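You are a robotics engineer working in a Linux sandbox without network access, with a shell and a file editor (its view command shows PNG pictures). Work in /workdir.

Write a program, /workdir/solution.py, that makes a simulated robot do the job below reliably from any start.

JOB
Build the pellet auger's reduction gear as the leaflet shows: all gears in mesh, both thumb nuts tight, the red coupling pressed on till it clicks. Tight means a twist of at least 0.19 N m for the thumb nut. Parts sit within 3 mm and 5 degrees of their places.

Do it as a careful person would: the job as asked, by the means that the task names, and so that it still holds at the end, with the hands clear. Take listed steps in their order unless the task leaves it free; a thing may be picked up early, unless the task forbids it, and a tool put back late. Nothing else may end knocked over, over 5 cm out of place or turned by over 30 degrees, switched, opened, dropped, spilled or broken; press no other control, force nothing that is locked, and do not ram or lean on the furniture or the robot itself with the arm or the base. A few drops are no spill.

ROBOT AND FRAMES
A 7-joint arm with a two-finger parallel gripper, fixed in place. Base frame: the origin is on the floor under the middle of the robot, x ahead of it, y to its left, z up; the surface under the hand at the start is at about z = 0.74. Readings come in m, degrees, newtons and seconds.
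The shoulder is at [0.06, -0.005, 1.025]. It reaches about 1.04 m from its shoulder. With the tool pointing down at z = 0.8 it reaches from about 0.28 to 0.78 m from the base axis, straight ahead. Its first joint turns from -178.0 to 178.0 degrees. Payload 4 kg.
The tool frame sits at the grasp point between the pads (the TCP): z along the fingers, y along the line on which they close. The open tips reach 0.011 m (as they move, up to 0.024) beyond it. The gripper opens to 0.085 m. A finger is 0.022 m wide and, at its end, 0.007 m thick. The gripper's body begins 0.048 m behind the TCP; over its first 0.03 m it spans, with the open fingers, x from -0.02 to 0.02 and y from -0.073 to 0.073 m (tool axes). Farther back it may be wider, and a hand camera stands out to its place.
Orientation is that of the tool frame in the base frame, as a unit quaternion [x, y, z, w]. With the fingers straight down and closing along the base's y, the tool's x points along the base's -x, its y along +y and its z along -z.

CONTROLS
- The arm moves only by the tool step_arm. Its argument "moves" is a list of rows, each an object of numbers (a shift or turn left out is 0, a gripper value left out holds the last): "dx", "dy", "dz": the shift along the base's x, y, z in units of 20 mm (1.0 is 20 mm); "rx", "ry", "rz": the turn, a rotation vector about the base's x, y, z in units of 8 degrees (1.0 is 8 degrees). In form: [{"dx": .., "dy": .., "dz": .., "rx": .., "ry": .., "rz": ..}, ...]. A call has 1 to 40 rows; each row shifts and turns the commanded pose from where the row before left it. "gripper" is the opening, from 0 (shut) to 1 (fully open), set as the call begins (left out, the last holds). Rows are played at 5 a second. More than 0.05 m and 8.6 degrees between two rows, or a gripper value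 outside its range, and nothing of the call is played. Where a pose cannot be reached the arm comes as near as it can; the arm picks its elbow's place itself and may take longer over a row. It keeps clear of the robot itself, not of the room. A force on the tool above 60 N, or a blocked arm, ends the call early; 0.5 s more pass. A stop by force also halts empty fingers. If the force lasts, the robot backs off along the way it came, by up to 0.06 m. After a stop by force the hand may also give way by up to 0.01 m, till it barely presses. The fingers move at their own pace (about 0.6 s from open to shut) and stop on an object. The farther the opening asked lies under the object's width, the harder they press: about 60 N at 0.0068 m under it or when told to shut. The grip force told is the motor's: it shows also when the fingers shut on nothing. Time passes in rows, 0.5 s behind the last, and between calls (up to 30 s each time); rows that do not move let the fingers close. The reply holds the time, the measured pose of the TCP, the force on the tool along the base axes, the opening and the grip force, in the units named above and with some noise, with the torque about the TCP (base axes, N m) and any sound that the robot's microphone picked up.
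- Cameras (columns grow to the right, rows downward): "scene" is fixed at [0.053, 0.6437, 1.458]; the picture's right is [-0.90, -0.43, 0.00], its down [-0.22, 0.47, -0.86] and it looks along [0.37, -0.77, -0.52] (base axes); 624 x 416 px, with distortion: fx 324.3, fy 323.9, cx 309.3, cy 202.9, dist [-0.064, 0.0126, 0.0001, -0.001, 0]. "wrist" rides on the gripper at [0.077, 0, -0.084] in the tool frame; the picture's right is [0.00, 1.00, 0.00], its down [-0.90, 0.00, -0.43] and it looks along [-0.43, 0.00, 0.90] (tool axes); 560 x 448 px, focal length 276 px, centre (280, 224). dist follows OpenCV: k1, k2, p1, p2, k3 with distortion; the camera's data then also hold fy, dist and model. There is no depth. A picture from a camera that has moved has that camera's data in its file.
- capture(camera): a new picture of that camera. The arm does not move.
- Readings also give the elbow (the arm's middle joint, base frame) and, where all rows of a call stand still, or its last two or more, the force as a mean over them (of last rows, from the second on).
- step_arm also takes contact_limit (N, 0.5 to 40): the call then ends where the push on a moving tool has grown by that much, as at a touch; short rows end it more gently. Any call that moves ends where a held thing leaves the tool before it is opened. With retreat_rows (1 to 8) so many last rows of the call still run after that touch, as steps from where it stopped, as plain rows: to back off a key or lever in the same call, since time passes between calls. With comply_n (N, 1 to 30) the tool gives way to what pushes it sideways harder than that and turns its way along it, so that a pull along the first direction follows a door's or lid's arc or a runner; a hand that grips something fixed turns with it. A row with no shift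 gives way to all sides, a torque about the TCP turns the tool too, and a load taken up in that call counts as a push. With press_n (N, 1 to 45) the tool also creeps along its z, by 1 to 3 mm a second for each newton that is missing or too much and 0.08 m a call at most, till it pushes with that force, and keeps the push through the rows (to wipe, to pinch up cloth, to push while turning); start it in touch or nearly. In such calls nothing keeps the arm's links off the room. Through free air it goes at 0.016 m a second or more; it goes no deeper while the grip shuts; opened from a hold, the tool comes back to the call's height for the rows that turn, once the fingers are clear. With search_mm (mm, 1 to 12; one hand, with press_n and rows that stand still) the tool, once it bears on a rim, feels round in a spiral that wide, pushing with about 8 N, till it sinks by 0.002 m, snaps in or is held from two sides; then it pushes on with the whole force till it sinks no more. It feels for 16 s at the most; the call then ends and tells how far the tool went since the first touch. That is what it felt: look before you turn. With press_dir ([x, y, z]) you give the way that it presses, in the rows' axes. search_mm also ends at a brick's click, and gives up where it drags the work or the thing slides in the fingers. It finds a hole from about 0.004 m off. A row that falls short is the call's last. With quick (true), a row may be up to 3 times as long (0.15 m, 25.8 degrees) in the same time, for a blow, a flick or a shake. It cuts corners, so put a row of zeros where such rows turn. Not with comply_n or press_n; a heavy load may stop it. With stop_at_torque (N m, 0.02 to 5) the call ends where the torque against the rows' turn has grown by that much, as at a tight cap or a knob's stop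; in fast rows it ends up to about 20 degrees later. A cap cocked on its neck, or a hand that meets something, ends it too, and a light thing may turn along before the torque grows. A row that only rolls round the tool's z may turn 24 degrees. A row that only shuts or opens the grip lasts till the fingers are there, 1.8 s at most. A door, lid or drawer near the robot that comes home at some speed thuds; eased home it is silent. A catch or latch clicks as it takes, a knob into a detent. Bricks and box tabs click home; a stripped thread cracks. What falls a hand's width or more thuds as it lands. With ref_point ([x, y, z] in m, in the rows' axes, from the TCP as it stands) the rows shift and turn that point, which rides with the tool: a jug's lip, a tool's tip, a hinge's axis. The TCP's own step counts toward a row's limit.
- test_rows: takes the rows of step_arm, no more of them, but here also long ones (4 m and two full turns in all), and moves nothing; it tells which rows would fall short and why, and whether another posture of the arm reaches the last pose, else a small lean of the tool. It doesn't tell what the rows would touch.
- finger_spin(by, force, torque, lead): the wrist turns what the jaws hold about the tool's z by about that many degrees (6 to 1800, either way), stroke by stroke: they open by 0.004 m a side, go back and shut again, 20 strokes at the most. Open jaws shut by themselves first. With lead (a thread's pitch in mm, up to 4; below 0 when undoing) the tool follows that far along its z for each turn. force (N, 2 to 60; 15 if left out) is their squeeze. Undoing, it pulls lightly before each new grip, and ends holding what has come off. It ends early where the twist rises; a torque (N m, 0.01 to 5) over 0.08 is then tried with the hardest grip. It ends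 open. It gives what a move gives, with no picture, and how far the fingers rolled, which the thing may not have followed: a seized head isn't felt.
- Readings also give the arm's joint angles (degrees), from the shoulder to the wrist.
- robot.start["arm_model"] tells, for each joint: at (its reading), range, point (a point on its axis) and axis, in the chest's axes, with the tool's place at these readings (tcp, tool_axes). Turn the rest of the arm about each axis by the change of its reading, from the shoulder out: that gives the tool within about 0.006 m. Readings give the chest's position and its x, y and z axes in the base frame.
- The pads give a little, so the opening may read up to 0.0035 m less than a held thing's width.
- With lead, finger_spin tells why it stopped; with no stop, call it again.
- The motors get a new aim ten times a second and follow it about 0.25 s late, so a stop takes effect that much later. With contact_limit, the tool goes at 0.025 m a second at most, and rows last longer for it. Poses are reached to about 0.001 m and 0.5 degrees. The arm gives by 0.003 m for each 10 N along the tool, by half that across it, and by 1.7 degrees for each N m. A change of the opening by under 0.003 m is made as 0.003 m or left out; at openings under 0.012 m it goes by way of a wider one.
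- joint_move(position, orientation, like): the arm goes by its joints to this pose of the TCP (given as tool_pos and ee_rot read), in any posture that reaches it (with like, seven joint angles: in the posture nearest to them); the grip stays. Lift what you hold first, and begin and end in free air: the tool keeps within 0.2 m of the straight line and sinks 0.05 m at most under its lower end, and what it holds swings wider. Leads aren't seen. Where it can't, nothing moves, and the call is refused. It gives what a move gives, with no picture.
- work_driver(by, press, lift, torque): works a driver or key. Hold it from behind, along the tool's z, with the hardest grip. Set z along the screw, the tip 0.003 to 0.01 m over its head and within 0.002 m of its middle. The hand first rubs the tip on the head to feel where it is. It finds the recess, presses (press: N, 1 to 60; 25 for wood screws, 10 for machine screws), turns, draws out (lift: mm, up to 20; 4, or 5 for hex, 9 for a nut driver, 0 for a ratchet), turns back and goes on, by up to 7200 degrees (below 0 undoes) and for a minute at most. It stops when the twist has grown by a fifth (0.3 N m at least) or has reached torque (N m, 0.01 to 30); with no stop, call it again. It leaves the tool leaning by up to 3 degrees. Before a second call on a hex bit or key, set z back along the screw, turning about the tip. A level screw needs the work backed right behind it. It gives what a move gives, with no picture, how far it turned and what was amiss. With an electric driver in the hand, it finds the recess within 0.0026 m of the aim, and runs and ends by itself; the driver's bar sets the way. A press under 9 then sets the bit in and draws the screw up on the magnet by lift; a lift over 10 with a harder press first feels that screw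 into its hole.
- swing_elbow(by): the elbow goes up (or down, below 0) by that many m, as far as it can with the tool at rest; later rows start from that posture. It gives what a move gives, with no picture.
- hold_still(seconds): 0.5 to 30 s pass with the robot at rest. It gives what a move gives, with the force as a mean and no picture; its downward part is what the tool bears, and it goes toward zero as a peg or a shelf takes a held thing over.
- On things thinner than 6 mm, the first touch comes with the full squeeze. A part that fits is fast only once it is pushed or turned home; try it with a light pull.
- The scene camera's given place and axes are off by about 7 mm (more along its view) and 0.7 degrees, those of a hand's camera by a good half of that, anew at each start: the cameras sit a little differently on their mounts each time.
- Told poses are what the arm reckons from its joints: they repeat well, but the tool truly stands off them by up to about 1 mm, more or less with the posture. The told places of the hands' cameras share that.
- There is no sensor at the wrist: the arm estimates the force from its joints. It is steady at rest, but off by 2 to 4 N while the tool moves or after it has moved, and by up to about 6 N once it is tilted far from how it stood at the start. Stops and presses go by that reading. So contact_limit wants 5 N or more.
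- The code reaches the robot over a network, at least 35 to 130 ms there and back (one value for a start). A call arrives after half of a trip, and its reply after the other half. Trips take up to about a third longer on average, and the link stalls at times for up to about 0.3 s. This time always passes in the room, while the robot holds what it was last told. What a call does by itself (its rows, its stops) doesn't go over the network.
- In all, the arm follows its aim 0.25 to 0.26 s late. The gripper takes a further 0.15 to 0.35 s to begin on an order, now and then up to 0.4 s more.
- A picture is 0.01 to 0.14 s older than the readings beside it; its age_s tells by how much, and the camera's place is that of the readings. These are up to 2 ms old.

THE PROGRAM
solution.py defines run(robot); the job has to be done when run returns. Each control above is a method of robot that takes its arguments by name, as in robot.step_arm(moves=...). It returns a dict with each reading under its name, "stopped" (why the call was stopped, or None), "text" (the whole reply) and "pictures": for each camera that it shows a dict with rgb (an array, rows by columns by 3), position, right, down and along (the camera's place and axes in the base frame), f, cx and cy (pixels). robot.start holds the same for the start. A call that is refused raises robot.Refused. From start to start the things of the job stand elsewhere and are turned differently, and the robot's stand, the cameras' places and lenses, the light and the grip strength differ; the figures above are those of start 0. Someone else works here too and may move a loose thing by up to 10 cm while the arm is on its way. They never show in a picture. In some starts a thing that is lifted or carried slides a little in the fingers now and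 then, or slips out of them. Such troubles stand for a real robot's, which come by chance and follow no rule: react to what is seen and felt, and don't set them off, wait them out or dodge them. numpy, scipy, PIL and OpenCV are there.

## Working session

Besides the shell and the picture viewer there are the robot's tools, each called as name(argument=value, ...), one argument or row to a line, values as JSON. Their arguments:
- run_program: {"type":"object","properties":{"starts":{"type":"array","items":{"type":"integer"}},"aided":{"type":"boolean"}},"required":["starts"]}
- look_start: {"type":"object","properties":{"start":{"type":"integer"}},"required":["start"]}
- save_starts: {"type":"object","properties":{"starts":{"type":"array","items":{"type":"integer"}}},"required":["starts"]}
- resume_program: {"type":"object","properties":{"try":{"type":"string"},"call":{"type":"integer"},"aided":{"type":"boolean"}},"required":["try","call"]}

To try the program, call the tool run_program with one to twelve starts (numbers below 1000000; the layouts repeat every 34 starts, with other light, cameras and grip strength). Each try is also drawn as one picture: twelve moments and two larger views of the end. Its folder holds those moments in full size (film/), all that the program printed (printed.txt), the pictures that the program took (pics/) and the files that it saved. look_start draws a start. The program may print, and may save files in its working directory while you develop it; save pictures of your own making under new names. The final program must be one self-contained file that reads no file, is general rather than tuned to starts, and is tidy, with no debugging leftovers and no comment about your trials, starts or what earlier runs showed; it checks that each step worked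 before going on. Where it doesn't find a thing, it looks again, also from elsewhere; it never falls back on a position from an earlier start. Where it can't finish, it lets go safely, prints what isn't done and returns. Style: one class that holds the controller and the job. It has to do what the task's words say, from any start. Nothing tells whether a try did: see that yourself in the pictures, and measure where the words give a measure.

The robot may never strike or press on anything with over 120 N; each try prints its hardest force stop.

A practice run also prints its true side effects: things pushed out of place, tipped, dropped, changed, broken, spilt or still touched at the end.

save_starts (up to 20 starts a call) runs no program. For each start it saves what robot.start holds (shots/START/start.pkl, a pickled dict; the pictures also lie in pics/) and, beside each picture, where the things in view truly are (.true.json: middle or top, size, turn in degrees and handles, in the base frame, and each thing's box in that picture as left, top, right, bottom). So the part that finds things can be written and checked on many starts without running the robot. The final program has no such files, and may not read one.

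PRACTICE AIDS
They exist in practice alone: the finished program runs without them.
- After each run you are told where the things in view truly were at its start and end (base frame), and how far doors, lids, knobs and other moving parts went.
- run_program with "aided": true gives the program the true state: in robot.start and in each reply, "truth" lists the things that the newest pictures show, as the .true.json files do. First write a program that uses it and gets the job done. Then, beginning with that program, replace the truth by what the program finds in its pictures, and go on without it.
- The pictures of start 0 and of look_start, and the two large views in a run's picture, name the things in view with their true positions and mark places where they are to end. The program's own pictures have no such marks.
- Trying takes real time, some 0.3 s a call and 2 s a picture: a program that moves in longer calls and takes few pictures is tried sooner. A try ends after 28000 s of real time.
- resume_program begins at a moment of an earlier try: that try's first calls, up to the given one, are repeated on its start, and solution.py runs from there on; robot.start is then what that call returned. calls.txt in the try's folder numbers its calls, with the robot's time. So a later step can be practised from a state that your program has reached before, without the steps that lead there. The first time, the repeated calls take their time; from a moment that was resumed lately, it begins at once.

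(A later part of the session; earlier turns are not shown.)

```bash
cd /workdir && cat src/shapes.py
```

```text
"""Builds the pellet auger's reduction gear with a wrist camera and a two-finger gripper."""
from functools import lru_cache, partial
from itertools import product
from operator import itemgetter
from types import SimpleNamespace as Record

import cv2
import numpy as np
from scipy import ndimage
from scipy.spatial.transform import Rotation

MM = 0.001
UP = np.array([0.0, 0.0, 1.0])
TABLE = 0.740
CORNERS = np.array(list(product((-1, 1), repeat=3)))
FIRST = itemgetter(0)

# ------------------------------------------------------------------------------------------------
# Shapes. Sizes are in mm; z runs up from the underside of a thing as it sits when fitted.
# ------------------------------------------------------------------------------------------------

# Round things: a first point (r, z), then (r, z, material of the stretch that ends there).
PROFILES = {
    'bearing': [(5.2, 0), (7.6, 0, 'steel'), (10.5, 0, 'black'), (12.8, 0, 'steel'),
                (12.8, 8, 'steel'), (10.5, 8, 'steel'), (7.6, 8, 'black'), (5.2, 8, 'steel'),
                (5.2, 0, 'bore')],
    'pin': [(0, 0), (2.6, 0, 'steel'), (3.9, 1.5, 'steel'), (3.9, 55.5, 'steel'),
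            (2.6, 57, 'steel'), (0, 57, 'steel')],
    'short spacer': [(4.3, 0), (7.4, 0, 'brass'), (7.4, 13, 'brass'), (4.3, 13, 'brass'),
                     (4.3, 0, 'bore')],
    'long spacer': [(4.5, 0), (8.8, 0, 'black'), (8.8, 41, 'black'), (4.5, 41, 'black'),
                    (4.5, 0, 'bore')],
    'wheel': [(0, 0), (3.5, 0, 'steel'), (4.85, 1.5, 'steel'), (4.85, 9, 'steel'),
              (27, 9, 'brass'), (27, 19.5, 'brass'), (6.75, 19.5, 'brass'), (6.75, 44, 'steel'),
              (4.85, 44, 'steel'), (4.85, 75, 'steel'), (3.5, 76.5, 'steel'), (0, 76.5, 'steel')],
    'double gear': [(4.2, 0), (11.2, 0, 'nylon'), (11.2, 14.5, 'nylon'), (27, 14.5, 'nylon'),
                    (27, 25.5, 'nylon'), (7.2, 25.5, 'nylon'), (7.2, 27, 'nylon'),
                    (4.2, 27, 'nylon'), (4.2, 0, 'bore')],
    'pinion': [(0, 0), (3.5, 0, 'steel'), (4.85, 1.5, 'steel'), (4.85, 7.5, 'steel'),
               (7, 7.5, 'steel'), (7, 31, 'steel'), (11.2, 31, 'black'), (11.2, 45, 'black'),
               (4.85, 45, 'black'), (4.85, 68.5, 'steel'), (3.5, 70, 'steel'), (0, 70, 'steel')],
    'nut': [(4.3, 0), (7.4, 0, 'brass'), (7.4, 7, 'brass'), (12.4, 7, 'brass'),
            (12.4, 17, 'brass'), (4.3, 17, 'brass'), (4.3, 0, 'bore')],
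    'coupling': [(0, 16), (5.2, 16, 'bore'), (5.2, 0, 'bore'), (12.4, 0, 'red'), (12.4, 15, 'red'),
                 (12.4, 20, 'black'), (12.4, 24, 'red'), (0, 24, 'red')],
    'stud': [(0, 0), (4, 0, 'steel'), (4, 63, 'steel'), (0, 63, 'steel')],
    'pin holder': [(4.3, 0), (11, 0, 'wood'), (11, 14, 'wood'), (4.3, 14, 'wood'),
                   (4.3, 0, 'bore')],
    'shaft holder': [(5, 0), (12, 0, 'wood'), (12, 11, 'wood'), (5, 11, 'wood'), (5, 0, 'bore')],
    'peg': [(0, 0), (3.2, 0, 'wood'), (3.2, 10, 'wood'), (0, 10, 'wood')],
}
# Toothed rims, by the radius that stands for them in a profile: teeth, root and tip radius.
TEETH = {27: (27, 24.5, 29), 11.2: (11, 8.5, 13)}
# The rim of each gear whose teeth are fitted: its radius, and the heights of its two faces.
RIMS = {'wheel': (27, 9, 19.5), 'double gear': (27, 14.5, 25.5), 'pinion': (11.2, 31, 45)}
# Flat things: half length, half width, height, corner radius, material, holes as (x, r, z).
SLABS = {
    'base': (132, 40, 16, 9, 'green', [(x, r, z) for s in (-1, 1) for x, r, z in (
        (s * 57.5, 13.4, 16), (s * 19.2, 4.3, 16))]),
    'plate': (125, 23, 10, 7, 'steel', [(x, r, z) for s in (-1, 1) for x, r, z in (
        (s * 57.5, 13.3, 10), (s * 57.5, 7.3, 5), (s * 19.2, 4.3, 10), (s * 111, 4.75, 10))]),
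    'label': (18, 9, 0.2, 1, 'red', []),
    'board': (115, 140, 12, 0, 'board', []),
    'sheet': (225, 165, 1, 0, 'print', []),
}


def unit(v):
    return v / (np.linalg.norm(v, axis=-1, keepdims=True) + 1e-12)


def turn(axis, degrees):
    """The matrix of a turn about the x, y or z axis."""
    i, j = {'x': (1, 2), 'y': (2, 0), 'z': (0, 1)}[axis]
    c, s, matrix = np.cos(np.radians(degrees)), np.sin(np.radians(degrees)), np.eye(3)
    matrix[i, i], matrix[i, j], matrix[j, i], matrix[j, j] = c, -s, s, c
    return matrix


def heading(v):
    return np.degrees(np.arctan2(v[1], v[0]))


def angle(a, b):
    return np.degrees(np.arccos(np.clip(unit(a) @ unit(b), -1, 1)))


def thing(kind, place, axes=np.eye(3)):
    """A thing whose underside's middle is at place; the third of its axes is its own up."""
    return Record(kind=kind, p=np.array(place, float), R=np.array(axes, float))


def local(item, x, y, z):
    """The point of a thing at x, y, z mm in its own frame."""
    return item.p + item.R @ np.array([x, y, z]) * MM


@lru_cache(None)
def stretches(kind):
    """Rows r0, z0, r1, z1 (m) of a round thing's profile."""
    corners = np.array([point[:2] for point in PROFILES[kind]], float) * MM
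    return np.hstack([corners[:-1], corners[1:]])


@lru_cache(None)
def height(kind):
    return SLABS[kind][2] * MM if kind in SLABS else stretches(kind)[:, 1::2].max()


@lru_cache(None)
def half_size(kind):
    """Half the sides (m) of the box round a thing."""
    if kind in SLABS:
        return np.array([SLABS[kind][0] * MM, SLABS[kind][1] * MM, height(kind) / 2])
    radius = TEETH[RIMS[kind][0]][2] * MM if kind in RIMS else stretches(kind)[:, 0].max()
    return np.array([radius, radius, height(kind) / 2])


def middle(item):
    return item.p + item.R[:, 2] * height(item.kind) / 2


def enter_box(half, origins, rays):
    """The length at which rays enter a box round the origin, and the axis that they cross."""
    rays = np.where(abs(rays) < 1e-9, 1e-9, rays)
    a, b = (-half - origins) / rays, (half - origins) / rays
    near, far = np.minimum(a, b), np.maximum(a, b).min(1)
    length = near.max(1)
    return np.where((length < far) & (length > 0), length, np.inf), near.argmax(1)


def cast(kind, eye, rays):
    """Where rays, in a thing's own frame, first meet it: their length, the stretch, its normal."""
    if kind in SLABS:
        length, axis = enter_box(half_size(kind), eye - UP * height(kind) / 2, rays)
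        return length, 0 * axis, -np.eye(3)[axis] * np.sign(rays)
    r0, z0, r1, z1 = stretches(kind).T[:, :, None]
    (ox, oy, oz), (dx, dy, dz) = eye, rays.T
    a, b, c = dx * dx + dy * dy + 1e-12, ox * dx + oy * dy, ox * ox + oy * oy
    taper = (r1 - r0) / np.where(z0 == z1, np.inf, z1 - z0)
    start, growth = r0 + taper * (oz - z0), taper * dz
    with np.errstate(invalid='ignore', divide='ignore'):
        flat = (z0 - oz) / dz
        rr = c + flat * (2 * b + a * flat)
        on_face = (z0 == z1) & (rr >= np.minimum(r0, r1) ** 2) & (rr <= np.maximum(r0, r1) ** 2)
        a, b, c = a - growth * growth, b - start * growth, c - start * start
        wall = (-b - np.sign(z1 - z0) * np.sqrt(b * b - a * c)) / a
        z = oz + wall * dz
        on_wall = (z0 != z1) & (z >= np.minimum(z0, z1)) & (z <= np.maximum(z0, z1))
    lengths = np.where(on_face, flat, np.where(on_wall, wall, np.inf))
    lengths[lengths <= 0] = np.inf
    length, stretch = lengths.min(0), lengths.argmin(0)
    outward = unit((eye + rays * np.minimum(length, 9)[:, None]) * [1, 1, 0])
    return length, stretch, unit(outward * (z1 - z0)[stretch] + UP * (r0 - r1)[stretch])


def circle(r, z, step, x=0.0):
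    around = np.linspace(0, 2 * np.pi, max(8, int(2 * np.pi * r / step)), endpoint=False)
    c, s, zero = np.cos(around), np.sin(around), 0 * around
    return np.c_[x + r * c, r * s, z + zero, -s, c, zero]


def line(a, b, step):
    a, b = np.array(a, float), np.array(b, float)
    count = max(1, int(round(np.linalg.norm(b - a) / step)))
    share = (np.arange(count)[:, None] + 0.5) / count
    return np.c_[a + share * (b - a), np.tile(unit(b - a), (count, 1))]


@lru_cache(None)
def creases(kind, step):
    """Points and directions (rows of six, m) along the edges that are fixed on a thing."""
    if kind in SLABS:
        x, y, z, corner, _, holes = SLABS[kind]
        rows = [line((corner - x, side, z), (x - corner, side, z), 2 * step) for side in (-y, y)]
        rows += [line((end, corner - y, z), (end, y - corner, z), 2 * step) for end in (-x, x)]
        rows += [circle(r, level, step, place) for place, r, level in holes]
    else:
        corners = sorted({point[:2] for point in PROFILES[kind] if point[0] > 0})
        rows = [circle(r, z, step) for r, z in corners if r not in TEETH]
    return np.vstack(rows) * [MM, MM, MM, 1, 1, 1]


@lru_cache(None)
def flanks(kind, z):
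    """Rows like creases along the flanks of a gear's teeth, on its face at height z."""
    count, root, tip = TEETH[RIMS[kind][0]]
    tooth = np.vstack([line((root + 0.4, side * 2.0, z), (tip - 0.4, side * 0.7, z), 1.8)
                       for side in (-1, 1)]).reshape(-1, 3)
    rows = np.vstack([tooth @ turn('z', 360 * k / count).T for k in range(count)])
    return rows.reshape(-1, 6) * [MM, MM, MM, 1, 1, 1]


def outline(kind, eye, step, teeth=True):
    """The edges of a thing that an eye (in the thing's frame) sees, as rows like creases."""
    rows = [creases(kind, step)]
    if kind in SLABS:
        return rows[0]
    away, distance = np.hypot(*eye[:2]), np.linalg.norm(eye)
    for r, z0, r1, z1 in stretches(kind):
        if z1 > z0 and r1 == r and away > 2 * r:
            r += MM * (round(r / MM, 2) in TEETH)
            for around in np.arctan2(eye[1], eye[0]) + np.arccos(r / away) * np.array([-1, 1]):
                x, y = r * np.cos(around), r * np.sin(around)
                rows.append(line((x, y, z0), (x, y, z1), step * MM * distance / away))
    if teeth and kind in RIMS:
        rows.append(flanks(kind, RIMS[kind][1 + int(eye[2] > RIMS[kind][1] * MM)]))
    rows = np.vstack(rows)
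    return rows[cast(kind, eye, rows[:, :3] - eye)[0] > 1 - 0.6 * MM / distance]


def pieces_of(item):
    """A thing, and for the base its label and two studs as well."""
    fixed = (('label', -110, -27.5), ('stud', -111, 0), ('stud', 111, 0)) * (item.kind == 'base')
    return [item] + [thing(kind, local(item, x, y, 16), item.R) for kind, x, y in fixed]


def hidden(points, eye, items):
    """Which points have one of the things between them and the eye."""
    out = np.zeros(len(points), bool)
    for item in items:
        length = cast(item.kind, (eye - item.p) @ item.R, (points - eye) @ item.R)[0]
        out |= length < 1 - MM / np.linalg.norm(points - eye, axis=1)
    return out


def box_skin(low, high, step):
    """Points on the faces of a box."""
    grid = np.stack(np.meshgrid(*[np.linspace(a, b, int(np.ceil((b - a) / step)) + 1)
                                  for a, b in zip(low, high)]), -1).reshape(-1, 3)
    return grid[((grid == low) | (grid == high)).any(1)]


@lru_cache(None)
def skin(kind):
    """Points all over a thing, in its own frame; a toothed rim counts as full."""
    if kind in SLABS:
        return box_skin(half_size(kind) * [-1, -1, 0], half_size(kind) * [1, 1, 2], 2 * MM)
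    corners = [(TEETH[r][2] if r in TEETH else r, z) for r, z, *_ in PROFILES[kind]]
    rings = [np.linspace(a, b, int(np.hypot(*np.subtract(a, b)) / 2) + 2)
             for a, b in zip(corners, corners[1:])]
    return np.vstack([circle(r, z, 2)[:, :3] for r, z in np.vstack(rings)]) * MM


def spread(item, points):
    """Points of a thing's or the tool's own frame, in the frame that it stands in."""
    return item.p + points @ item.R.T


def patch(centre, half, step, leaflet=None):
    """A square piece of the ground plan in cells, rows along y.

    free tells where things may stand: not on the robot's stand, nor in or behind the leaflet.
    top is the height of the table and the leaflet.
    """
    corner, cells = np.array(centre[:2]) - half, int(2 * half / step) + 1
    places = (corner + np.indices((cells, cells)).T * step).astype('f4')
    free, top = np.linalg.norm(places, axis=2) > 0.22, np.full((cells, cells), TABLE, 'f4')
    if leaflet:
        along, back = np.moveaxis((places - leaflet.p[:2]) @ leaflet.R[:2, :2], 2, 0)
        aside = abs(along) - leaflet.length / 2
        free &= (back < -0.004) | (aside > 0.01 + back / 2)
        top += (aside < 0.012) * np.clip((back + 0.008) * 1.7, 0, 0.275)
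    return Record(corner=corner, step=step, cells=cells, free=free, top=top)


def cell(area, points):
    """The rows and columns of an area's cells that points lie over."""
    index = np.clip((points[..., :2] - area.corner) / area.step + 0.5, 0, area.cells - 1).astype(int)
    return index[..., 1], index[..., 0]


def relief(area, items, margin):
    """An area with things standing on it.

    top holds their heights, spread sideways by a margin; floor those of the table and boards.
    """
    top, floor = area.top.copy(), np.full_like(area.top, TABLE)
    for piece in [piece for item in items for piece in pieces_of(item)]:
        points = spread(piece, skin(piece.kind))
        np.maximum.at(top, cell(area, points), points[:, 2].astype('f4'))
        if piece.kind == 'board':
            corners = spread(piece, CORNERS * (half_size('board') - 0.003))
            corners = cv2.convexHull(np.c_[cell(area, corners)[::-1]].astype('i4'))
            cv2.fillConvexPoly(floor, corners, piece.p[2] + height('board'))
    wide = 2 * round(margin / area.step) + 1
    return Record(**{**vars(area), 'top': cv2.dilate(top, np.ones((wide, wide))), 'floor': floor})


def clash(ground, points):
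    """How far points would have to rise to be clear of a relief; below 0 if they are."""
    return float((ground.top[cell(ground, points)] - points[:, 2]).max())


def hull(area, items, leaflet, margin):
    """The cells of an area that lie among things and the leaflet's foot, or within a margin."""
    points = [spread(item, CORNERS * half_size(item.kind)) for item in items]
    if leaflet:
        points.append(spread(leaflet, CORNERS * [leaflet.length / 2, 0, 0]))
    points = (np.vstack(points)[:, :2] - area.corner) / area.step
    outside = np.ones(area.free.shape, 'u1')
    cv2.fillConvexPoly(outside, cv2.convexHull(points.round().astype('i4')), 0)
    return cv2.distanceTransform(outside, cv2.DIST_L2, 5) <= margin / area.step


def finger_reach(opening):
    """How far the finger tips stand beyond the tool's centre point."""
    return np.sqrt(0.0575 ** 2 - (opening / 2 - 0.0057) ** 2) - 0.033


def hand_boxes(opening):
    """The hand as boxes in the tool frame: rows of the lowest, then the highest corner."""
    y, z = opening / 2 / MM, finger_reach(opening) / MM
    finger = [(11, y, y + 7, z - 40, z), (8.5, y + 7, y + 13, z - 50, z - 9),
              (13.5, y + 5, y + 32, z - 60, z - 45), (19.5, y / 2, y + 12, -66, z - 47),
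              (14, 20, 58 + y * 0.36, -80, z - 55)]
    rows = [(-x, min(s * y0, s * y1), z0, x, max(s * y0, s * y1), z1)
            for x, y0, y1, z0, z1 in finger for s in (-1, 1)]
    rows += [(-38, -45, -150, 38, 45, -62), (30, -46, -125, 98, 46, -74),
             (-47, -47, -330, 47, 47, -150)]
    return np.array(rows) * MM
```

```bash
cd /workdir && cat src/fit.py
```

```text
# ------------------------------------------------------------------------------------------------
# Pictures, and the fit of a shape's edges to them
# ------------------------------------------------------------------------------------------------

ROWS = 380
EDGE = 0.035
MOUNT_SLACK = np.array([0.004] * 3 + [0.008] * 3)
FLAT = np.array([0.01, 0.01, 1e-5, 1e-5, 1e-5, 0.1])
LEVEL = np.array([0.004, 0.004, 0.004, 1e-5, 1e-5, 0.1])
FREE = np.array([0.004, 0.004, 0.004, 0.2, 0.2, 0.1])


def make_view(picture, tool, opening, mount):
    """A wrist picture, taken with the tool at that pose, made ready for measuring."""
    left, _, right = np.linalg.svd(np.c_[picture['right'], picture['down'], picture['along']])
    view = Record(rgb=picture['rgb'][:ROWS], f=picture['f'], cx=picture['cx'], cy=picture['cy'],
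                  told=(np.array(picture['position'], float), left @ right))
    place_view(view, mount)
    view.image = np.sqrt(view.rgb.astype('f4') / 255 + 0.02)
    v, u = np.mgrid[ROWS - 140:ROWS:2, 0:view.rgb.shape[1]:2] + 0.5
    rays, eye = rays_at(view, u.ravel(), v.ravel()) @ tool.R, (view.eye - tool.p) @ tool.R
    depth = np.min([enter_box((box[3:] - box[:3]) / 2, eye - (box[3:] + box[:3]) / 2, rays)[0]
                    for box in hand_boxes(opening)[:-3]], axis=0)
    depth = cv2.erode(np.minimum(depth, 9).reshape(u.shape).astype('f4'), np.ones((3, 3)))
    view.hand = np.zeros(view.rgb.shape[:2], 'f2')
    view.hand[2:, 2:-2] = 9
    view.hand[-140:-2, 2:-2] = depth.repeat(2, 0).repeat(2, 1)[:-2, 2:-2]
    view.hand[-2:] = 0
    return view


def place_view(view, mount):
    """Corrects the told place of the camera by how it sits on its mount: a shift, then a turn."""
    eye, axes = view.told
    view.eye = eye + axes @ mount[:3]
    view.axes = axes @ Rotation.from_rotvec(mount[3:]).as_matrix()


def rays_at(view, u, v):
    return np.c_[(u - view.cx) / view.f, (v - view.cy) / view.f, np.ones(np.size(u))] @ view.axes.T


def project(view, points):
    """Pixel columns and rows of points, and their depth."""
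    x, y, z = np.moveaxis((points - view.eye) @ view.axes, -1, 0)
    z = np.maximum(z, 1e-3)
    return view.cx + view.f * x / z, view.cy + view.f * y / z, z


def pixel(view, u, v):
    """The flat index of the nearest pixel; what lies outside falls on the picture's border."""
    rows, columns = view.hand.shape
    return (np.clip(v + 0.5, 0, rows - 1).astype(int) * columns
            + np.clip(u + 0.5, 0, columns - 1).astype(int))


def in_sight(view, points):
    u, v, z = project(view, points)
    return view.hand.flat[pixel(view, u, v)] > z


def sample(image, u, v):
    return cv2.remap(image, np.atleast_2d(u).astype('f4'), np.atleast_2d(v).astype('f4'),
                     cv2.INTER_LINEAR, borderMode=cv2.BORDER_REPLICATE)


def edge_offsets(view, item, others, reach):
    """How far the picture's edges lie from a thing's, looked for within reach pixels.

    Gives the edge points, the pixels that each gains across its edge per m of shift, the
    offsets and how distinct each edge is (0 to 1).
    """
    eye = (view.eye - item.p) @ item.R
    step = float(np.clip(round(2.2 * np.linalg.norm(eye) / view.f / MM * 2) / 2, 1, 4))
    rows = outline(item.kind, eye, step)
    points, along = item.p + rows[:, :3] @ item.R.T, rows[:, 3:] @ item.R.T
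    seen = in_sight(view, points) & ~hidden(points, view.eye, others)
    points, along = points[seen], along[seen]
    u, v, z = project(view, points)
    if not len(points):
        return points, points, u, u
    right, down, ahead = view.axes.T
    du = (view.f * right - (u - view.cx)[:, None] * ahead) / z[:, None]
    dv = (view.f * down - (v - view.cy)[:, None] * ahead) / z[:, None]
    nu, nv = unit(np.c_[-(dv * along).sum(1), (du * along).sum(1)]).T[:, :, None]
    s = np.arange(-np.ceil(reach) - 1, np.ceil(reach) + 1.1, 0.5)
    strip = sum(sample(view.image, u[:, None] + nu * s + side * nv, v[:, None] + nv * s - side * nu)
                for side in (-0.7, 0.7)) / 2
    slope = np.linalg.norm(strip[:, 2:] - strip[:, :-2], axis=2)
    s, inner = s[2:-2], slope[:, 1:-1]
    sharp = ((inner >= slope[:, :-2]) & (inner > slope[:, 2:])) / (1 + EDGE ** 2 / (inner ** 2 + 1e-9))
    best = (sharp * inner ** 0.3 * np.exp(-(s / reach) ** 2)).argmax(1)
    k = np.arange(len(best))
    a, b, c = slope[k, best], slope[k, best + 1], slope[k, best + 2]
    offset = s[best] + np.clip(0.25 * (a - c) / np.minimum(a - 2 * b + c, -1e-6), -0.3, 0.3)
    return points, nu * du + nv * dv, offset, sharp[k, best]


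def set_teeth(item, views):
    """Spins a gear about its axis so that its teeth lie where the pictures show them."""
    radius, *faces = RIMS[item.kind]
    count, root, _ = TEETH[radius]
    wave = 0
    for view in views:
        z = faces[int((view.eye - item.p) @ item.R[:, 2] > faces[0] * MM)]
        ring = circle(radius, z, 0.7)[:, :3] * MM
        rings = [item.p + (ring * [r / radius, r / radius, 1]) @ item.R.T for r in (radius, root - 1.2)]
        tooth, face = (sample(view.image, *project(view, points)[:2])[0] for points in rings)
        gap = np.linalg.norm(tooth - face, axis=1)
        wave -= (in_sight(view, rings[0]) * (gap - gap.mean())
                 * np.exp(1j * count * np.arctan2(ring[:, 1], ring[:, 0]))).sum()
    item.R = item.R @ turn('z', np.degrees(np.angle(wave)) / count)


def refine(item, views, slack, others=(), reaches=(4, 3, 2, 1.5, 1), frame=np.eye(3), mount=None):
    """Moves a thing till its edges lie on the pictures' edges.

    slack is how far it may be off: three shifts (m) and three turns (rad) along frame's axes.
    If the camera's mount is given, that is fitted too. Sets match, the share of edges found.
    """
    count = 6 if mount is None else 12
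    stiffness = np.diag(1 / np.r_[slack, MOUNT_SLACK][:count] ** 2)
    moved = np.zeros(count) if mount is None else np.r_[np.zeros(6), mount]
    for reach in reaches:
        if item.kind in RIMS:
            set_teeth(item, views)
        pivot = middle(item)
        pieces = pieces_of(item)
        rows, offsets, weights = [], [], []
        for view, piece in product(views, pieces):
            blockers = [other for other in [*pieces[2:], *others] if other is not piece]
            points, gain, offset, weight = edge_offsets(view, piece, blockers, reach)
            rows.append(np.c_[gain @ frame, np.cross(points - pivot, gain) @ frame, -gain @ view.axes,
                              -np.cross(points - view.eye, gain) @ view.axes][:, :count])
            offsets.append(offset)
            weights.append(weight)
        rows, offsets, weights = np.vstack(rows), np.hstack(offsets), np.hstack(weights)
        step, scale = np.zeros(count), max(0.5, reach / 2.5)
        for _ in range(4):
            w = weights / (1 + ((offsets - rows @ step) / scale) ** 2) / (2 * scale) ** 2
            normal = rows.T @ (rows * w[:, None]) + stiffness
            step = np.linalg.solve(normal, rows.T @ (w * offsets) - stiffness @ moved)
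        moved += step
        spin = Rotation.from_rotvec(frame @ step[3:6]).as_matrix()
        item.p, item.R = pivot + frame @ step[:3] + spin @ (item.p - pivot), spin @ item.R
        if mount is not None:
            mount[:] = moved[6:]
            for view in views:
                place_view(view, mount)
    item.match = float(weights @ np.exp(-((offsets - rows @ step) / 0.8) ** 2) / (len(weights) + 10))
    return item


def hand_view(view, tool):
    """A view in the frame of the tool, with a map of the edges that run across the picture."""
    gx, gy = ((cv2.Sobel(view.image, -1, dx, 1 - dx, scale=1 / 8) ** 2).sum(2) for dx in (1, 0))
    ridges = np.sqrt(gy / (gx + gy + (0.6 * EDGE) ** 2)) * (gx + gy) ** 0.2
    ridges = cv2.GaussianBlur(ridges, (0, 0), 0.8) - cv2.GaussianBlur(ridges, (0, 0), 2.5)
    return Record(**{**vars(view), 'eye': (view.eye - tool.p) @ tool.R, 'axes': tool.R.T @ view.axes,
                     'ridges': ridges})


def imprint(held, view, tool):
    """How a part looks that has just been gripped: points in its own frame, and the edges there."""
    view = hand_view(view, tool)
    v, u = np.indices(view.hand.shape).reshape(2, -1)
    rays = rays_at(view, u, v)
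    near = np.flatnonzero(np.linalg.norm(np.cross(unit(rays), middle(held) - view.eye), axis=1)
                          < np.linalg.norm(half_size(held.kind)))
    depth = np.full(view.hand.shape, 9, 'f4')
    depth.flat[near] = np.minimum(cast(held.kind, (view.eye - held.p) @ held.R, rays[near] @ held.R)[0], 9)
    depth = cv2.erode(depth, np.ones((5, 1))).ravel()
    on = np.flatnonzero(depth < view.hand.ravel())
    on = on[::len(on) // 6000 * 2 + 1]
    return (view.eye + rays[on] * depth[on, None] - held.p) @ held.R, view.ridges.flat[on]


def fit_held(held, view, tool):
    """A held part's pose in the tool's frame, found by comparing a picture with its imprint.

    One picture hardly tells a shift along the line of sight, so the likeliest move comes first:
    down under its weight. A shift to the side or a swing has to show better than that.
    """
    view, (points, ridges) = hand_view(view, tool), held.imprint
    frame = turn('y', heading(-tool.R[2, [2, 0]]))
    pads, tries = UP * (finger_reach(held.width) - 0.006), []
    shifts = [shift for shift in np.arange(-8, 20, 0.5) if abs(shift) > 1.2]
    moves = [(0, 0, 0)] + [(0, sunk, 0) for sunk in shifts] + [(aside, 0, 0) for aside in shifts if aside < 8.5]
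    arm = bulk(held) - pads
    swings = [swing for swing in (-25, -18, -12, -7, -3, 3, 7, 12, 18, 25)
              if (turn('y', swing) @ arm - arm) @ frame[:, 2] > 0.00007 * abs(swing)]
    moves += product([0], range(-2, 16), swings)
    for aside, sunk, swing in moves:
        spin = turn('y', swing)
        item = Record(**{**vars(held), 'R': spin @ held.R,
                         'p': pads + spin @ (held.p - pads) + frame @ [aside, 0, sunk] * MM})
        places = spread(item, points)
        seen = sample(view.ridges, *project(view, places)[:2])[0] * in_sight(view, places)
        item.match = float(unit(seen) @ unit(ridges))
        doubt = (0.06 * bool(aside or sunk or swing) + 0.004 * abs(sunk) + 0.015 * abs(aside)
                 + 0.06 * bool(aside) + (0.12 + 0.004 * abs(swing)) * bool(swing))
        tries.append((item.match - doubt, item))
    return max(tries, key=FIRST)[1]
```

```bash
cd /workdir && cat src/find.py
```

```text
# ------------------------------------------------------------------------------------------------
# Finding things: which shape, in which pose, best explains the colours and edges in the pictures
# ------------------------------------------------------------------------------------------------

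# How each surface looks beside the room's mean tone, as blobs in hundredths: the share, the
# middle (brightness, warmth, greenness) and the spread along these three.
COLOURS = {
    'table': [(77, -8, 4, 0, 16, 7, 2), (11, -48, 6, 0, 25, 9, 2),
              (6, -25, 23, 2, 20, 9, 2), (5, 17, -23, -2, 23, 11, 3),
              (2, -110, 17, 0, 29, 13, 4)],
    'board': [(84, 40, -19, 5, 12, 5, 2), (14, 12, -13, 5, 17, 5, 2),
              (1, -31, -8, 5, 25, 10, 2)],
    'board side': [(53, -31, -11, 3, 34, 11, 2), (47, -101, 7, 4, 34, 13, 4)],
    'green': [(66, 18, -51, 12, 16, 5, 2), (25, 43, -47, 7, 16, 5, 3),
              (9, -40, -53, 14, 36, 7, 3)],
    'green side': [(63, -103, -42, 15, 53, 15, 6), (37, -91, -8, 2, 45, 11, 4)],
    'steel': [(67, 62, -46, 1, 18, 5, 2), (24, -1, -41, 1, 26, 11, 2),
              (5, -54, -16, 1, 52, 18, 5), (4, -60, -55, -2, 28, 13, 2)],
    'steel side': [(31, -72, -3, 0, 32, 17, 4), (29, -14, -6, 5, 27, 13, 3),
                   (26, 6, -41, 1, 39, 9, 3), (15, -46, -53, 11, 33, 8, 3)],
    'brass': [(35, 17, 35, 25, 24, 12, 5), (27, -24, 64, 30, 33, 13, 4),
              (23, 53, -1, 18, 17, 13, 5), (15, 73, -39, 5, 12, 8, 3)],
    'brass side': [(33, -30, 15, 11, 46, 24, 9), (28, -94, 86, 27, 28, 19, 9),
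                   (27, -124, 60, 6, 21, 21, 7), (13, -161, 36, -14, 16, 21, 10)],
    'nylon': [(92, 73, -45, 2, 11, 5, 2), (8, 24, -33, 4, 33, 6, 2)],
    'nylon side': [(56, 48, -40, 3, 23, 6, 2), (34, -17, -26, 5, 29, 8, 2),
                   (10, -107, -6, 5, 43, 17, 4)],
    'black': [(56, -24, -48, 0, 42, 8, 2), (27, -62, -68, -4, 23, 9, 2),
              (16, -98, -38, -2, 57, 24, 4)],
    'black side': [(37, -95, -15, 0, 47, 20, 4), (36, -182, -37, 0, 16, 10, 5),
                   (28, -158, -18, -4, 25, 24, 7)],
    'red': [(40, 6, 45, -35, 13, 11, 5), (37, -7, 70, -46, 13, 10, 5),
            (23, 28, 13, -23, 14, 12, 6)],
    'red side': [(46, -89, 117, -66, 27, 14, 7), (41, -70, 69, -43, 41, 18, 10),
                 (13, -57, 24, -12, 36, 16, 7)],
    'wood': [(50, 63, -23, 7, 11, 9, 2), (43, 44, -6, 8, 15, 8, 2),
             (7, -9, 18, 9, 27, 14, 3)],
    'wood side': [(43, 33, -9, 7, 24, 10, 2), (36, -21, 15, 7, 27, 11, 2),
                  (22, -76, 44, 10, 28, 12, 3)],
    'bore': [(41, -34, -38, 2, 65, 11, 3), (39, -106, 16, 6, 57, 31, 14),
             (20, -194, -42, 0, 13, 11, 5)],
}
SURFACES = [*COLOURS, 'print', 'print side']
SHADE_LOW, SHADE_STEP, SHADES = np.array([-2.2, -0.9, -0.8]), np.array([0.1, 0.05, 0.025]), (32, 48, 56)
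# The height (mm) on a part's axis at which it stands out most, where that is not its middle.
BULK = {'wheel': 15, 'double gear': 21, 'pinion': 38}
# The least quality of a find from afar, and of one from close by.
LIKELY, SURE = 0.9, 1.17
REVERSIBLE = ('bearing', 'pin', 'short spacer', 'long spacer')


@lru_cache(None)
def likelihoods():
    """The log likelihood of each shade, one row a surface; print can look like anything."""
    shades = SHADE_LOW + (np.indices(SHADES).reshape(3, -1).T[:, None] + 0.5) * SHADE_STEP
    rows = []
    for blobs in COLOURS.values():
        share, centre, spread = np.split(np.array(blobs) / 100, [1, 4], axis=1)
        bell = np.exp(-0.5 * (((shades - centre) / spread) ** 2).sum(2)) / (2 * np.pi) ** 1.5
        rows.append(np.log(bell @ (share[:, 0] / spread.prod(1)) + 0.05))
    return np.array(rows + [np.max(rows, axis=0)] * 2, 'f4')


def tones(rgb):
    """Brightness, warmth and greenness."""
    mix = np.array([[1 / 3, 1, -0.5], [1 / 3, 0, 1], [1 / 3, -1, -0.5]], 'f4')
    return np.log(rgb.astype('f4') + 16) @ mix


def read_view(view, tone):
    """Gives a view the shade of each pixel and the way that its edges run."""
    bins = np.clip((tones(view.rgb) - tone - SHADE_LOW) / SHADE_STEP, 0, np.array(SHADES) - 1)
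    view.shade = np.ravel_multi_index(np.moveaxis(bins.astype(int), 2, 0), SHADES).astype('i4')
    gx, gy = (cv2.Sobel(view.image, -1, dx, 1 - dx, scale=1 / 8) for dx in (1, 0))
    xx, xy, yy = (gx * gx).sum(2), (gx * gy).sum(2), (gy * gy).sum(2)
    view.edges = ((xx - yy + 2j * xy) / (xx + yy + EDGE ** 2)).astype('c8')
    paint(view, [])
    return view


@lru_cache(None)
def surfaces(kind):
    """The surface of each stretch of a thing, where it faces up and where it faces aside."""
    names = [SLABS[kind][4]] if kind in SLABS else [point[2] for point in PROFILES[kind][1:]]
    return np.array([[SURFACES.index(name + side if name != 'bore' else name) for name in names]
                     for side in ('', ' side')])


def paint(view, items, afresh=True):
    """Marks what known things explain in a view, so that no other thing is found in it."""
    if afresh:
        view.depth, view.unclaimed = view.hand.copy(), np.ones(view.hand.shape, bool)
        view.explained = likelihoods()[0][view.shade]
    for item in [piece for item in items for piece in pieces_of(item)]:
        corners = middle(item) + (CORNERS * half_size(item.kind)) @ item.R.T
        u, v, _ = project(view, corners)
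        u, v = np.clip(u, 0, view.hand.shape[1] - 1), np.clip(v, 0, ROWS - 1)
        v, u = np.mgrid[int(v.min()):int(v.max()) + 1, int(u.min()):int(u.max()) + 1].reshape(2, -1)
        eye = (view.eye - item.p) @ item.R
        length, stretch, normal = cast(item.kind, eye, rays_at(view, u, v) @ item.R)
        front = length < view.depth[v, u]
        u, v, surface = u[front], v[front], surfaces(item.kind)[1 * (normal @ item.R[2] < 0.6), stretch]
        view.depth[v, u] = length[front]
        view.explained[v, u] = likelihoods()[surface[front], view.shade[v, u]]
        if len(u):
            u, v, z = project(view, item.p + outline(item.kind, eye, 0.5)[:, :3] @ item.R.T)
            for du, dv in product((-1, 0, 1), repeat=2):
                view.unclaimed.flat[pixel(view, u + du, v + dv)] = False


def gain_map(view, names):
    """How much better than so far one of these surfaces would explain each pixel (-1 to 1)."""
    best = likelihoods()[[SURFACES.index(name) for name in names]].max(0)
    return np.clip((best[view.shade] - view.explained) / 3, -1, 1)


def from_above(views, maps, area, z):
    """The mean of the views' maps over the cells of an area at height z, rows along y."""
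    total = np.zeros((area.cells, area.cells, 2), 'f4')
    for view, values in zip(views, maps):
        lens = np.array([[view.f, 0, view.cx], [0, view.f, view.cy], [0, 0, 1]]) @ view.axes.T
        plane = np.c_[np.eye(3)[:, :2] * area.step, np.r_[area.corner, z] - view.eye]
        free = (view.hand > 1).astype('f4')
        total += cv2.warpPerspective(cv2.merge([values * free, free]), lens @ plane, total.shape[:2],
                                     flags=cv2.INTER_LINEAR | cv2.WARP_INVERSE_MAP)
    return area.free * total[..., 0] / (total[..., 1] + 0.3)


def find_slabs(kind, views, area, count=1, floors=(TABLE,)):
    """Rough poses of the flat things of a kind, the likeliest first."""
    maps = [gain_map(view, [SLABS[kind][4]]) for view in views]
    inner = (2 * half_size(kind)[:2] / area.step).round().astype(int) // 2 * 2 + 1
    outer, centre, guesses = inner + 6, (area.cells / 2,) * 2, []
    for floor in floors:
        plan = from_above(views, maps, area, floor + height(kind))
        for yaw in range(0, 180, 3):
            spin = cv2.getRotationMatrix2D(centre, yaw, 1)
            turned = cv2.warpAffine(plan, spin, plan.shape)
            within = cv2.boxFilter(turned, -1, tuple(inner), normalize=False)
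            around = cv2.boxFilter(turned, -1, tuple(outer), normalize=False) - within
            worth = (within - 2 * np.maximum(around, 0)) / inner.prod()
            for _ in range(count):
                _, best, _, (u, v) = cv2.minMaxLoc(worth)
                cv2.circle(worth, (u, v), int(inner.min() * 0.8), -9, -1)
                place = area.corner + cv2.invertAffineTransform(spin) @ [u, v, 1] * area.step
                guesses.append((best, thing(kind, [*place, floor], turn('z', yaw))))
    found = []
    for worth, item in sorted(guesses, key=lambda guess: -guess[0]):
        if worth > 0.1 and all(np.linalg.norm(item.p - other.p) > 0.18 for other in found):
            found.append(item)
    return found[:count]


def face_label(base, views):
    """Turns the base's frame so that its red label lies where it belongs; False if none shows."""
    redness = []
    for way in (base.R, base.R @ turn('z', 180)):
        spots = np.array([base.p + way @ [x, y, 16] * MM for x in (-122, -110, -98) for y in (-32, -23)])
        redness.append(np.mean([(gain_map(view, ['red']).flat[pixel(view, *project(view, spots)[:2])]
                                 > 0.5) & in_sight(view, spots) for view in views]))
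    if redness[1] > redness[0]:
        base.R = base.R @ turn('z', 180)
    return max(redness) > 2 * min(redness)


def fit_plate(rough, views, others=()):
    """The plate's pose near a rough one; it may rest on something with one end or one side."""
    reaches = (8, 6, 4, 3, 2, 1.5, 1)
    level = refine(thing('plate', rough.p, rough.R), views, FLAT + np.eye(6)[2] * 0.001, others, reaches)
    tries = [(level.match + 0.04, level)]
    for roll, pitch in ((0, 0), (0, 4), (0, -4), (15, 0), (-15, 0)):
        axes = rough.R @ turn('x', roll) @ turn('y', pitch)
        lift = half_size('plate')[:2] @ abs(axes[2, :2])
        plate = refine(thing('plate', rough.p + UP * lift, axes), views,
                       [0.008, 0.008, 0.004, 0.1 if roll else 1e-5, 0.04, 0.1], others, reaches, frame=axes)
        if not roll or abs(plate.R[2, 1]) > 0.12:
            tries.append((plate.match - 0.04 * bool(roll), plate))
    return max(tries, key=FIRST)[1]


def find_leaflet(views, area):
    """The leaflet's front foot: its middle, and axes along it and toward its back."""
    white = from_above(views, [gain_map(view, ['nylon']) for view in views], area, TABLE) > 0.3
    white = cv2.morphologyEx(white.astype('u1'), cv2.MORPH_CLOSE, np.ones((5, 5)))
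    white = cv2.morphologyEx(white, cv2.MORPH_OPEN, np.ones((3, 3)))
    shapes = [cv2.convexHull(shape)[:, 0] for shape
              in cv2.findContours(white, cv2.RETR_EXTERNAL, cv2.CHAIN_APPROX_SIMPLE)[0]]
    best = None
    for shape in shapes:
        if cv2.contourArea(shape) * area.step ** 2 > 0.03:
            corners = area.corner + cv2.approxPolyDP(shape, 2.5, True)[:, 0] * area.step
            for a, b in zip(corners, np.roll(corners, -1, 0)):
                along, length = unit(np.r_[b - a, 0]), np.linalg.norm(b - a)
                back = np.cross(UP, along)
                if back[:2] @ a > 0.5 and length > (best.length if best else 0.25):
                    best = Record(p=np.r_[(a + b) / 2, TABLE], R=np.c_[along, back, UP], length=length)
    return best


def sheet_of(leaflet):
    """The leaflet's printed face, which leans back from its foot, as a list of one or none."""
    if leaflet is None:
        return []
    axes = leaflet.R @ turn('x', 58)
    return [thing('sheet', leaflet.p + axes[:, 1] * 0.157, axes)]


@lru_cache(None)
def template(kind, slant, fine):
    """What of a round thing shows from slant degrees off its axis, about its bulk.

    Its points are patches on it, patches just beside it, and, if fine, points on its edges.
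    """
    size, anchor = np.linalg.norm(half_size(kind)), bulk(thing(kind, [0, 0, 0]))
    across = turn('y', slant)
    eye = anchor + across[:, 2] * 0.3
    step = np.sqrt(half_size(kind)[0] * size / (60 if fine else 16))
    spots = np.moveaxis(np.mgrid[-1.8 * size:1.8 * size:step, -1.5 * size:1.5 * size:step], 0, 2)
    rays = anchor + spots.reshape(-1, 2) @ across[:, :2].T - eye
    length, stretch, normal = cast(kind, eye, rays)
    met = np.isfinite(length)
    away, nearest = ndimage.distance_transform_edt(
        ~ndimage.binary_fill_holes(met.reshape(spots.shape[:2])), step, return_indices=True)
    beside = np.flatnonzero(abs(away.ravel() - 0.0045) < 0.7 * step)
    nearest = np.ravel_multi_index(nearest, away.shape).ravel()[beside]
    edges = outline(kind, eye, 2.0, teeth=False)[:None if fine else 0]
    points = np.vstack([eye + rays[met] * length[met, None], eye + rays[beside], edges[:, :3]])
    return Record(points=points - anchor, stretch=stretch[met], normal=normal[met], along=edges[:, 3:],
                  beside=surfaces(kind)[0, stretch[nearest]], area=met.sum() * (step / MM) ** 2)


def evidence(kind, axes, places, views, fine=True):
    """How well a round thing with its bulk at each of the places explains the views.

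    Gives three rows: the mean gain of its patches, that of its edges, and its gain in all.
    """
    centre, total, weight = places.mean(0), np.zeros((3, len(places))), 1e-9
    for view in views:
        eye = (view.eye - centre) @ axes
        shape = template(kind, int(round(angle(eye, UP) / 4) * 4), fine)
        facing = axes @ turn('z', heading(eye))
        first = np.array(project(view, centre))
        spots = np.array(project(view, centre + shape.points @ facing.T), 'f4')
        u, v, z = spots[:, None] + (np.array(project(view, places)).T - first).T.astype('f4')[..., None]
        index = pixel(view, u, v)
        shown = view.depth.ravel()[index] > z - 0.003
        surface = np.r_[surfaces(kind)[1 * (shape.normal @ facing[2] < 0.6), shape.stretch], shape.beside]
        on, n = len(shape.stretch), len(surface)
        gain = likelihoods()[surface, view.shade.ravel()[index[:, :n]]] - view.explained.ravel()[index[:, :n]]
        gain = np.clip(gain / 3, -1, 1)
        colour = (gain * shown[:, :n])[:, :on].mean(1) - 0.8 * np.maximum(gain[:, on:], 0).mean(1)
        edge = np.zeros(len(places))
        if fine:
            u, v, _ = project(view, centre + (shape.points[n:] + shape.along * MM) @ facing.T)
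            run = np.exp(-2j * np.arctan2(v - spots[1, n:], u - spots[0, n:])).astype('c8')
            index, shown = index[:, n:], shown[:, n:] & view.unclaimed.ravel()[index[:, n:]]
            edge = (-(view.edges.ravel()[index] * run).real * shown).mean(1)
        total += np.array([colour, edge, colour * shape.area + 6 * (edge - 0.15) * len(shape.along)]) / first[2]
        weight += 1 / first[2]
    return total / weight


def axes_along(axis):
    return turn('z', heading(axis)) @ turn('y', angle(axis, UP))


def lattice(count, step):
    return (np.indices((count,) * 3).reshape(3, -1).T - count // 2) * step


def bulk(item):
    return local(item, 0, 0, BULK.get(item.kind, height(item.kind) / 2 / MM))


def lowest(kind, axes):
    """How far under its bulk a round thing reaches."""
    r, z = stretches(kind)[:, :2].T
    return -((z - BULK.get(kind, height(kind) / 2 / MM) * MM) * axes[2, 2] - r * np.hypot(*axes[:2, 2])).min()


def best_place(kind, way, places, views, fine):
    """Of the places for a part's bulk, with its axis along way: the best worth, way and place."""
    axes = axes_along(way)
    places = places + UP * max(0, TABLE - 0.001 + lowest(kind, axes) - places[:, 2].min())
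    worth = evidence(kind, axes, places, views, fine)[2]
    return worth.max(), way, places[worth.argmax()]


def match_part(kind, seed, views, any_way):
    """The best poses of a kind of part near a seed point, and the best one the other way up."""
    ways = [UP, -UP]
    if any_way:
        ways += [turn('z', around) @ turn('y', tilt) @ UP for tilt in np.arange(1, 8) * 22.5
                 for around in np.linspace(0, 360, int(16.5 * np.sin(np.radians(tilt))), endpoint=False)]
    if kind in REVERSIBLE:
        ways = [way for way in ways if way[2] > -0.01]

    def polish(worth, way, place):
        for lean, step in ((12, 0.0025), (6, 0.0012)):
            nearby = [axes_along(way) @ turn('z', around) @ turn('y', lean) @ UP
                      for around in range(0, 360 * any_way, 72)]
            worth, way, place = max((best_place(kind, w, place + lattice(5, step), views, True)
                                     for w in [way, *nearby]), key=FIRST)
        return worth, way, place

    places = seed + lattice(6, 0.004) + 0.002
    rough = sorted((best_place(kind, way, places, views, False) for way in ways), key=FIRST)
    results = sorted((polish(*guess) for guess in rough[-4 if any_way else -1:]), key=FIRST)[-2:]
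    if kind not in REVERSIBLE:
        worth, way, place = results[-1]
        results.append(polish(worth, -way, place))
    items = [thing(kind, place, axes_along(way)) for _, way, place in results]
    for item in items:
        item.p += item.p - bulk(item)
    return items


def judge(item, views, ground):
    """Sets how well a round thing explains the views; hanging in the air or sunk, it does badly."""
    item.colour, item.edge, item.worth = evidence(item.kind, item.R, bulk(item)[None], views)[:, 0]
    points = spread(item, skin(item.kind))
    sunk = np.percentile(ground.floor[cell(ground, points)] - points[:, 2], 93)
    if abs(item.R[2, 2]) > 0.995:
        points = points[np.hypot(*skin(item.kind)[:, :2].T) < 0.009]
    doubt = np.clip(max(-clash(ground, points) - 0.003, sunk - 0.0015) / 0.012, 0, 1)
    item.quality = item.colour + item.edge + item.match - doubt
    overturned = item.kind not in REVERSIBLE and item.R[2, 2] < -0.5
    likely = (0.85 if overturned else 1) * (1.06 if abs(item.R[2, 2]) > 0.9999 else 1)
    item.worth = max(item.worth, 0) * (0.3 + item.match) * (1 - doubt) * likely
    return item


def plausible(item):
    return item.match > (0.3 if item.quality > 1.15 else 0.45)


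def stood_up(item):
    """A thing turned about its bulk so that its axis is plumb."""
    plumb = thing(item.kind, [0, 0, 0], axes_along(UP * np.sign(item.R[2, 2])))
    plumb.p += bulk(item) - bulk(plumb)
    return plumb


def settle(guesses, views, others, ground):
    """The best of some rough poses of a part, once each has been fitted and judged."""
    others = [other for other in others if np.linalg.norm(middle(other) - guesses[0].p) < 0.15]
    reaches = (5, 4, 3, 2, 2, 1.5, 1) if guesses[0].kind in RIMS else (3, 2, 1.5, 1)
    tries = [(stood_up(item), LEVEL) for item in guesses[-2:] if abs(item.R[2, 2]) > 0.93]
    tries += [(item, FREE) for item in guesses]
    return max((judge(refine(item, views, slack, others, reaches), views, ground)
                for item, slack in tries), key=lambda item: item.worth)


def nearest_views(views, point, count=4):
    seeing = [view for view in views if in_sight(view, point + CORNERS * 0.008).all()]
    return sorted(seeing, key=lambda view: np.linalg.norm(view.eye - point))[:count]


def find_seeds(views, area):
    """Points at which the views agree that something small and unexplained stands.

    Each comes with its nearest views and the height of what it could rest on.
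    """
    names = ['steel', 'brass', 'nylon', 'red', 'black', 'black side']
    maps = [cv2.GaussianBlur(np.maximum(gain_map(view, names), 0), (0, 0), 2) for view in views]
    levels = TABLE + np.arange(0.006, 0.09, 0.007)
    votes = np.array([cv2.GaussianBlur(from_above(views, maps, area, z), (0, 0), 0.003 / area.step)
                      for z in levels])
    best, reach, wide = votes.max(0), 2 * int(0.012 / area.step) + 1, 2 * int(0.06 / area.step) + 1
    best = cv2.GaussianBlur(best, (0, 0), 0.002 / area.step) - cv2.blur(votes[1], (wide, wide))
    rows, columns = np.nonzero((best == cv2.dilate(best, np.ones((reach, reach)))) & (best > 0.2))
    seeds = np.c_[area.corner + np.c_[columns, rows] * area.step, levels[votes.argmax(0)[rows, columns]]]
    floors = cv2.dilate(area.top, np.ones((reach * 2 + 1,) * 2))
    seeds = [Record(p=seed, views=nearest_views(views, seed), floor=floors[cell(area, seed)])
             for seed in seeds[np.argsort(-best[rows, columns])]]
    return [seed for seed in seeds if len(seed.views) > 1]


def guess_parts(kind, count, seeds, any_way):
    """Rough poses of a kind of part at the seeds that look most like it, with their views."""
    ways = [UP] + [turn('z', around) @ turn('y', tilt) @ UP for tilt in (45, 90)
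                   for around in range(0, 360 * any_way, 60)]
    places = lattice(5, 0.01 if kind in RIMS else 0.004)
    places = places[abs(places[:, 2]) < 0.6 * places.max()]
    rough, taken = [], []
    for seed in seeds[:25 if any_way else 80]:
        tops = [seed.floor + lowest(kind, axes_along(way)) for way in ways]
        rough.append((*max((best_place(kind, way, np.minimum(seed.p, [9, 9, top]) + places, seed.views, False)
                            for way, top in zip(ways, tops)), key=FIRST), seed.views))
    for worth, _, place, near in sorted(rough, key=FIRST, reverse=True):
        if worth > 0 and len(taken) < count and all(np.linalg.norm(place - p) > 0.008 for p in taken):
            taken.append(place)
            yield match_part(kind, place, near, any_way), near


def find_parts(wanted, views, area, known, hints=(), least=LIKELY):
    """Looks for the wanted kinds of round parts: first for those on end, then for the rest.

    Hints are parts as they were last seen; they compete with the fresh guesses.
    """
    wanted, found, ground = list(wanted), [], relief(area, known, area.step)
    hints = [([hint], nearest_views(views, bulk(hint))) for hint in hints]
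    for any_way, enough in ((False, 1.55), (False, 1.55), (True, 1.3), (True, least)):
        seeds = find_seeds(views, ground) if wanted else []
        guesses = [guess for kind in sorted(set(wanted))
                   for guess in guess_parts(kind, wanted.count(kind) + 3, seeds, any_way)]
        guesses += [([thing(hint.kind, hint.p, hint.R)], near) for (hint,), near in hints
                    if near and hint.kind in wanted]
        guesses = [(settle(poses, near, known + found, ground), near) for poses, near in guesses]
        for item, near in sorted(guesses, key=lambda guess: -guess[0].worth):
            if item.kind in wanted and judge(item, near, ground).quality > enough and plausible(item):
                wanted.remove(item.kind)
                found.append(item)
                for view in views:
                    paint(view, [item], afresh=False)
    return found


def find_fixtures(board, views):
    """The pegs and holders on a board, and the pin that stands in a holder."""
    found = []
    for x, y in product((-78, 0, 78), (-95, 0, 95)):
        place = local(board, x, y, 12)
        near = nearest_views(views, place)
        best = thing('peg', place)
        if x and near:
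            kind = 'shaft holder' if y else 'pin holder'
            places = bulk(thing(kind, place)) + lattice(9, 0.002) * [1, 1, 0]
            _, edge, _ = evidence(kind, np.eye(3), places[::9], near)
            if edge.max() > 0.3:
                best = refine(thing(kind, [*places[::9][edge.argmax(), :2], place[2]]), near, FLAT / 4)
        found.append(best)
    return found


def find_pin(holder, views):
    """The pin that stands in a holder, as a list of one or none."""
    near = nearest_views(views, holder.p + UP * 0.04)
    if not near:
        return []
    pin = refine(thing('pin', holder.p), near, [0.001, 0.001, 0.0005, 0.02, 0.02, 0.01], [holder])
    return [pin] if pin.match > 0.3 else []


def find_on_axis(seated, most, views, others):
    """The best fit of a part in its seat or up to most mm straight above it."""
    tries = [refine(thing(seated.kind, seated.p + UP * up * MM, seated.R), views,
                    [0.0005, 0.0005, 0.001, 0.01, 0.01, 0.003], others, reaches=(2, 1.5, 1))
             for up in np.arange(0, most, 2.5)]
    best = max(tries, key=lambda item: item.match - 0.05 * (item.p[2] > seated.p[2] + 0.002))
    best.quality = best.match + (best.match if best.kind in SLABS
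                                 else evidence(best.kind, best.R, bulk(best)[None], views)[:2].sum())
    return best


def lies_on(part, slab):
    """Whether some of a part is over a flat thing."""
    points = (spread(part, skin(part.kind)[::5]) - slab.p) @ slab.R
    over = (abs(points[:, :2]) < half_size(slab.kind)[:2]).all(1) & (points[:, 2] > height(slab.kind) - MM)
    return part is not slab and bool(over.any())
```

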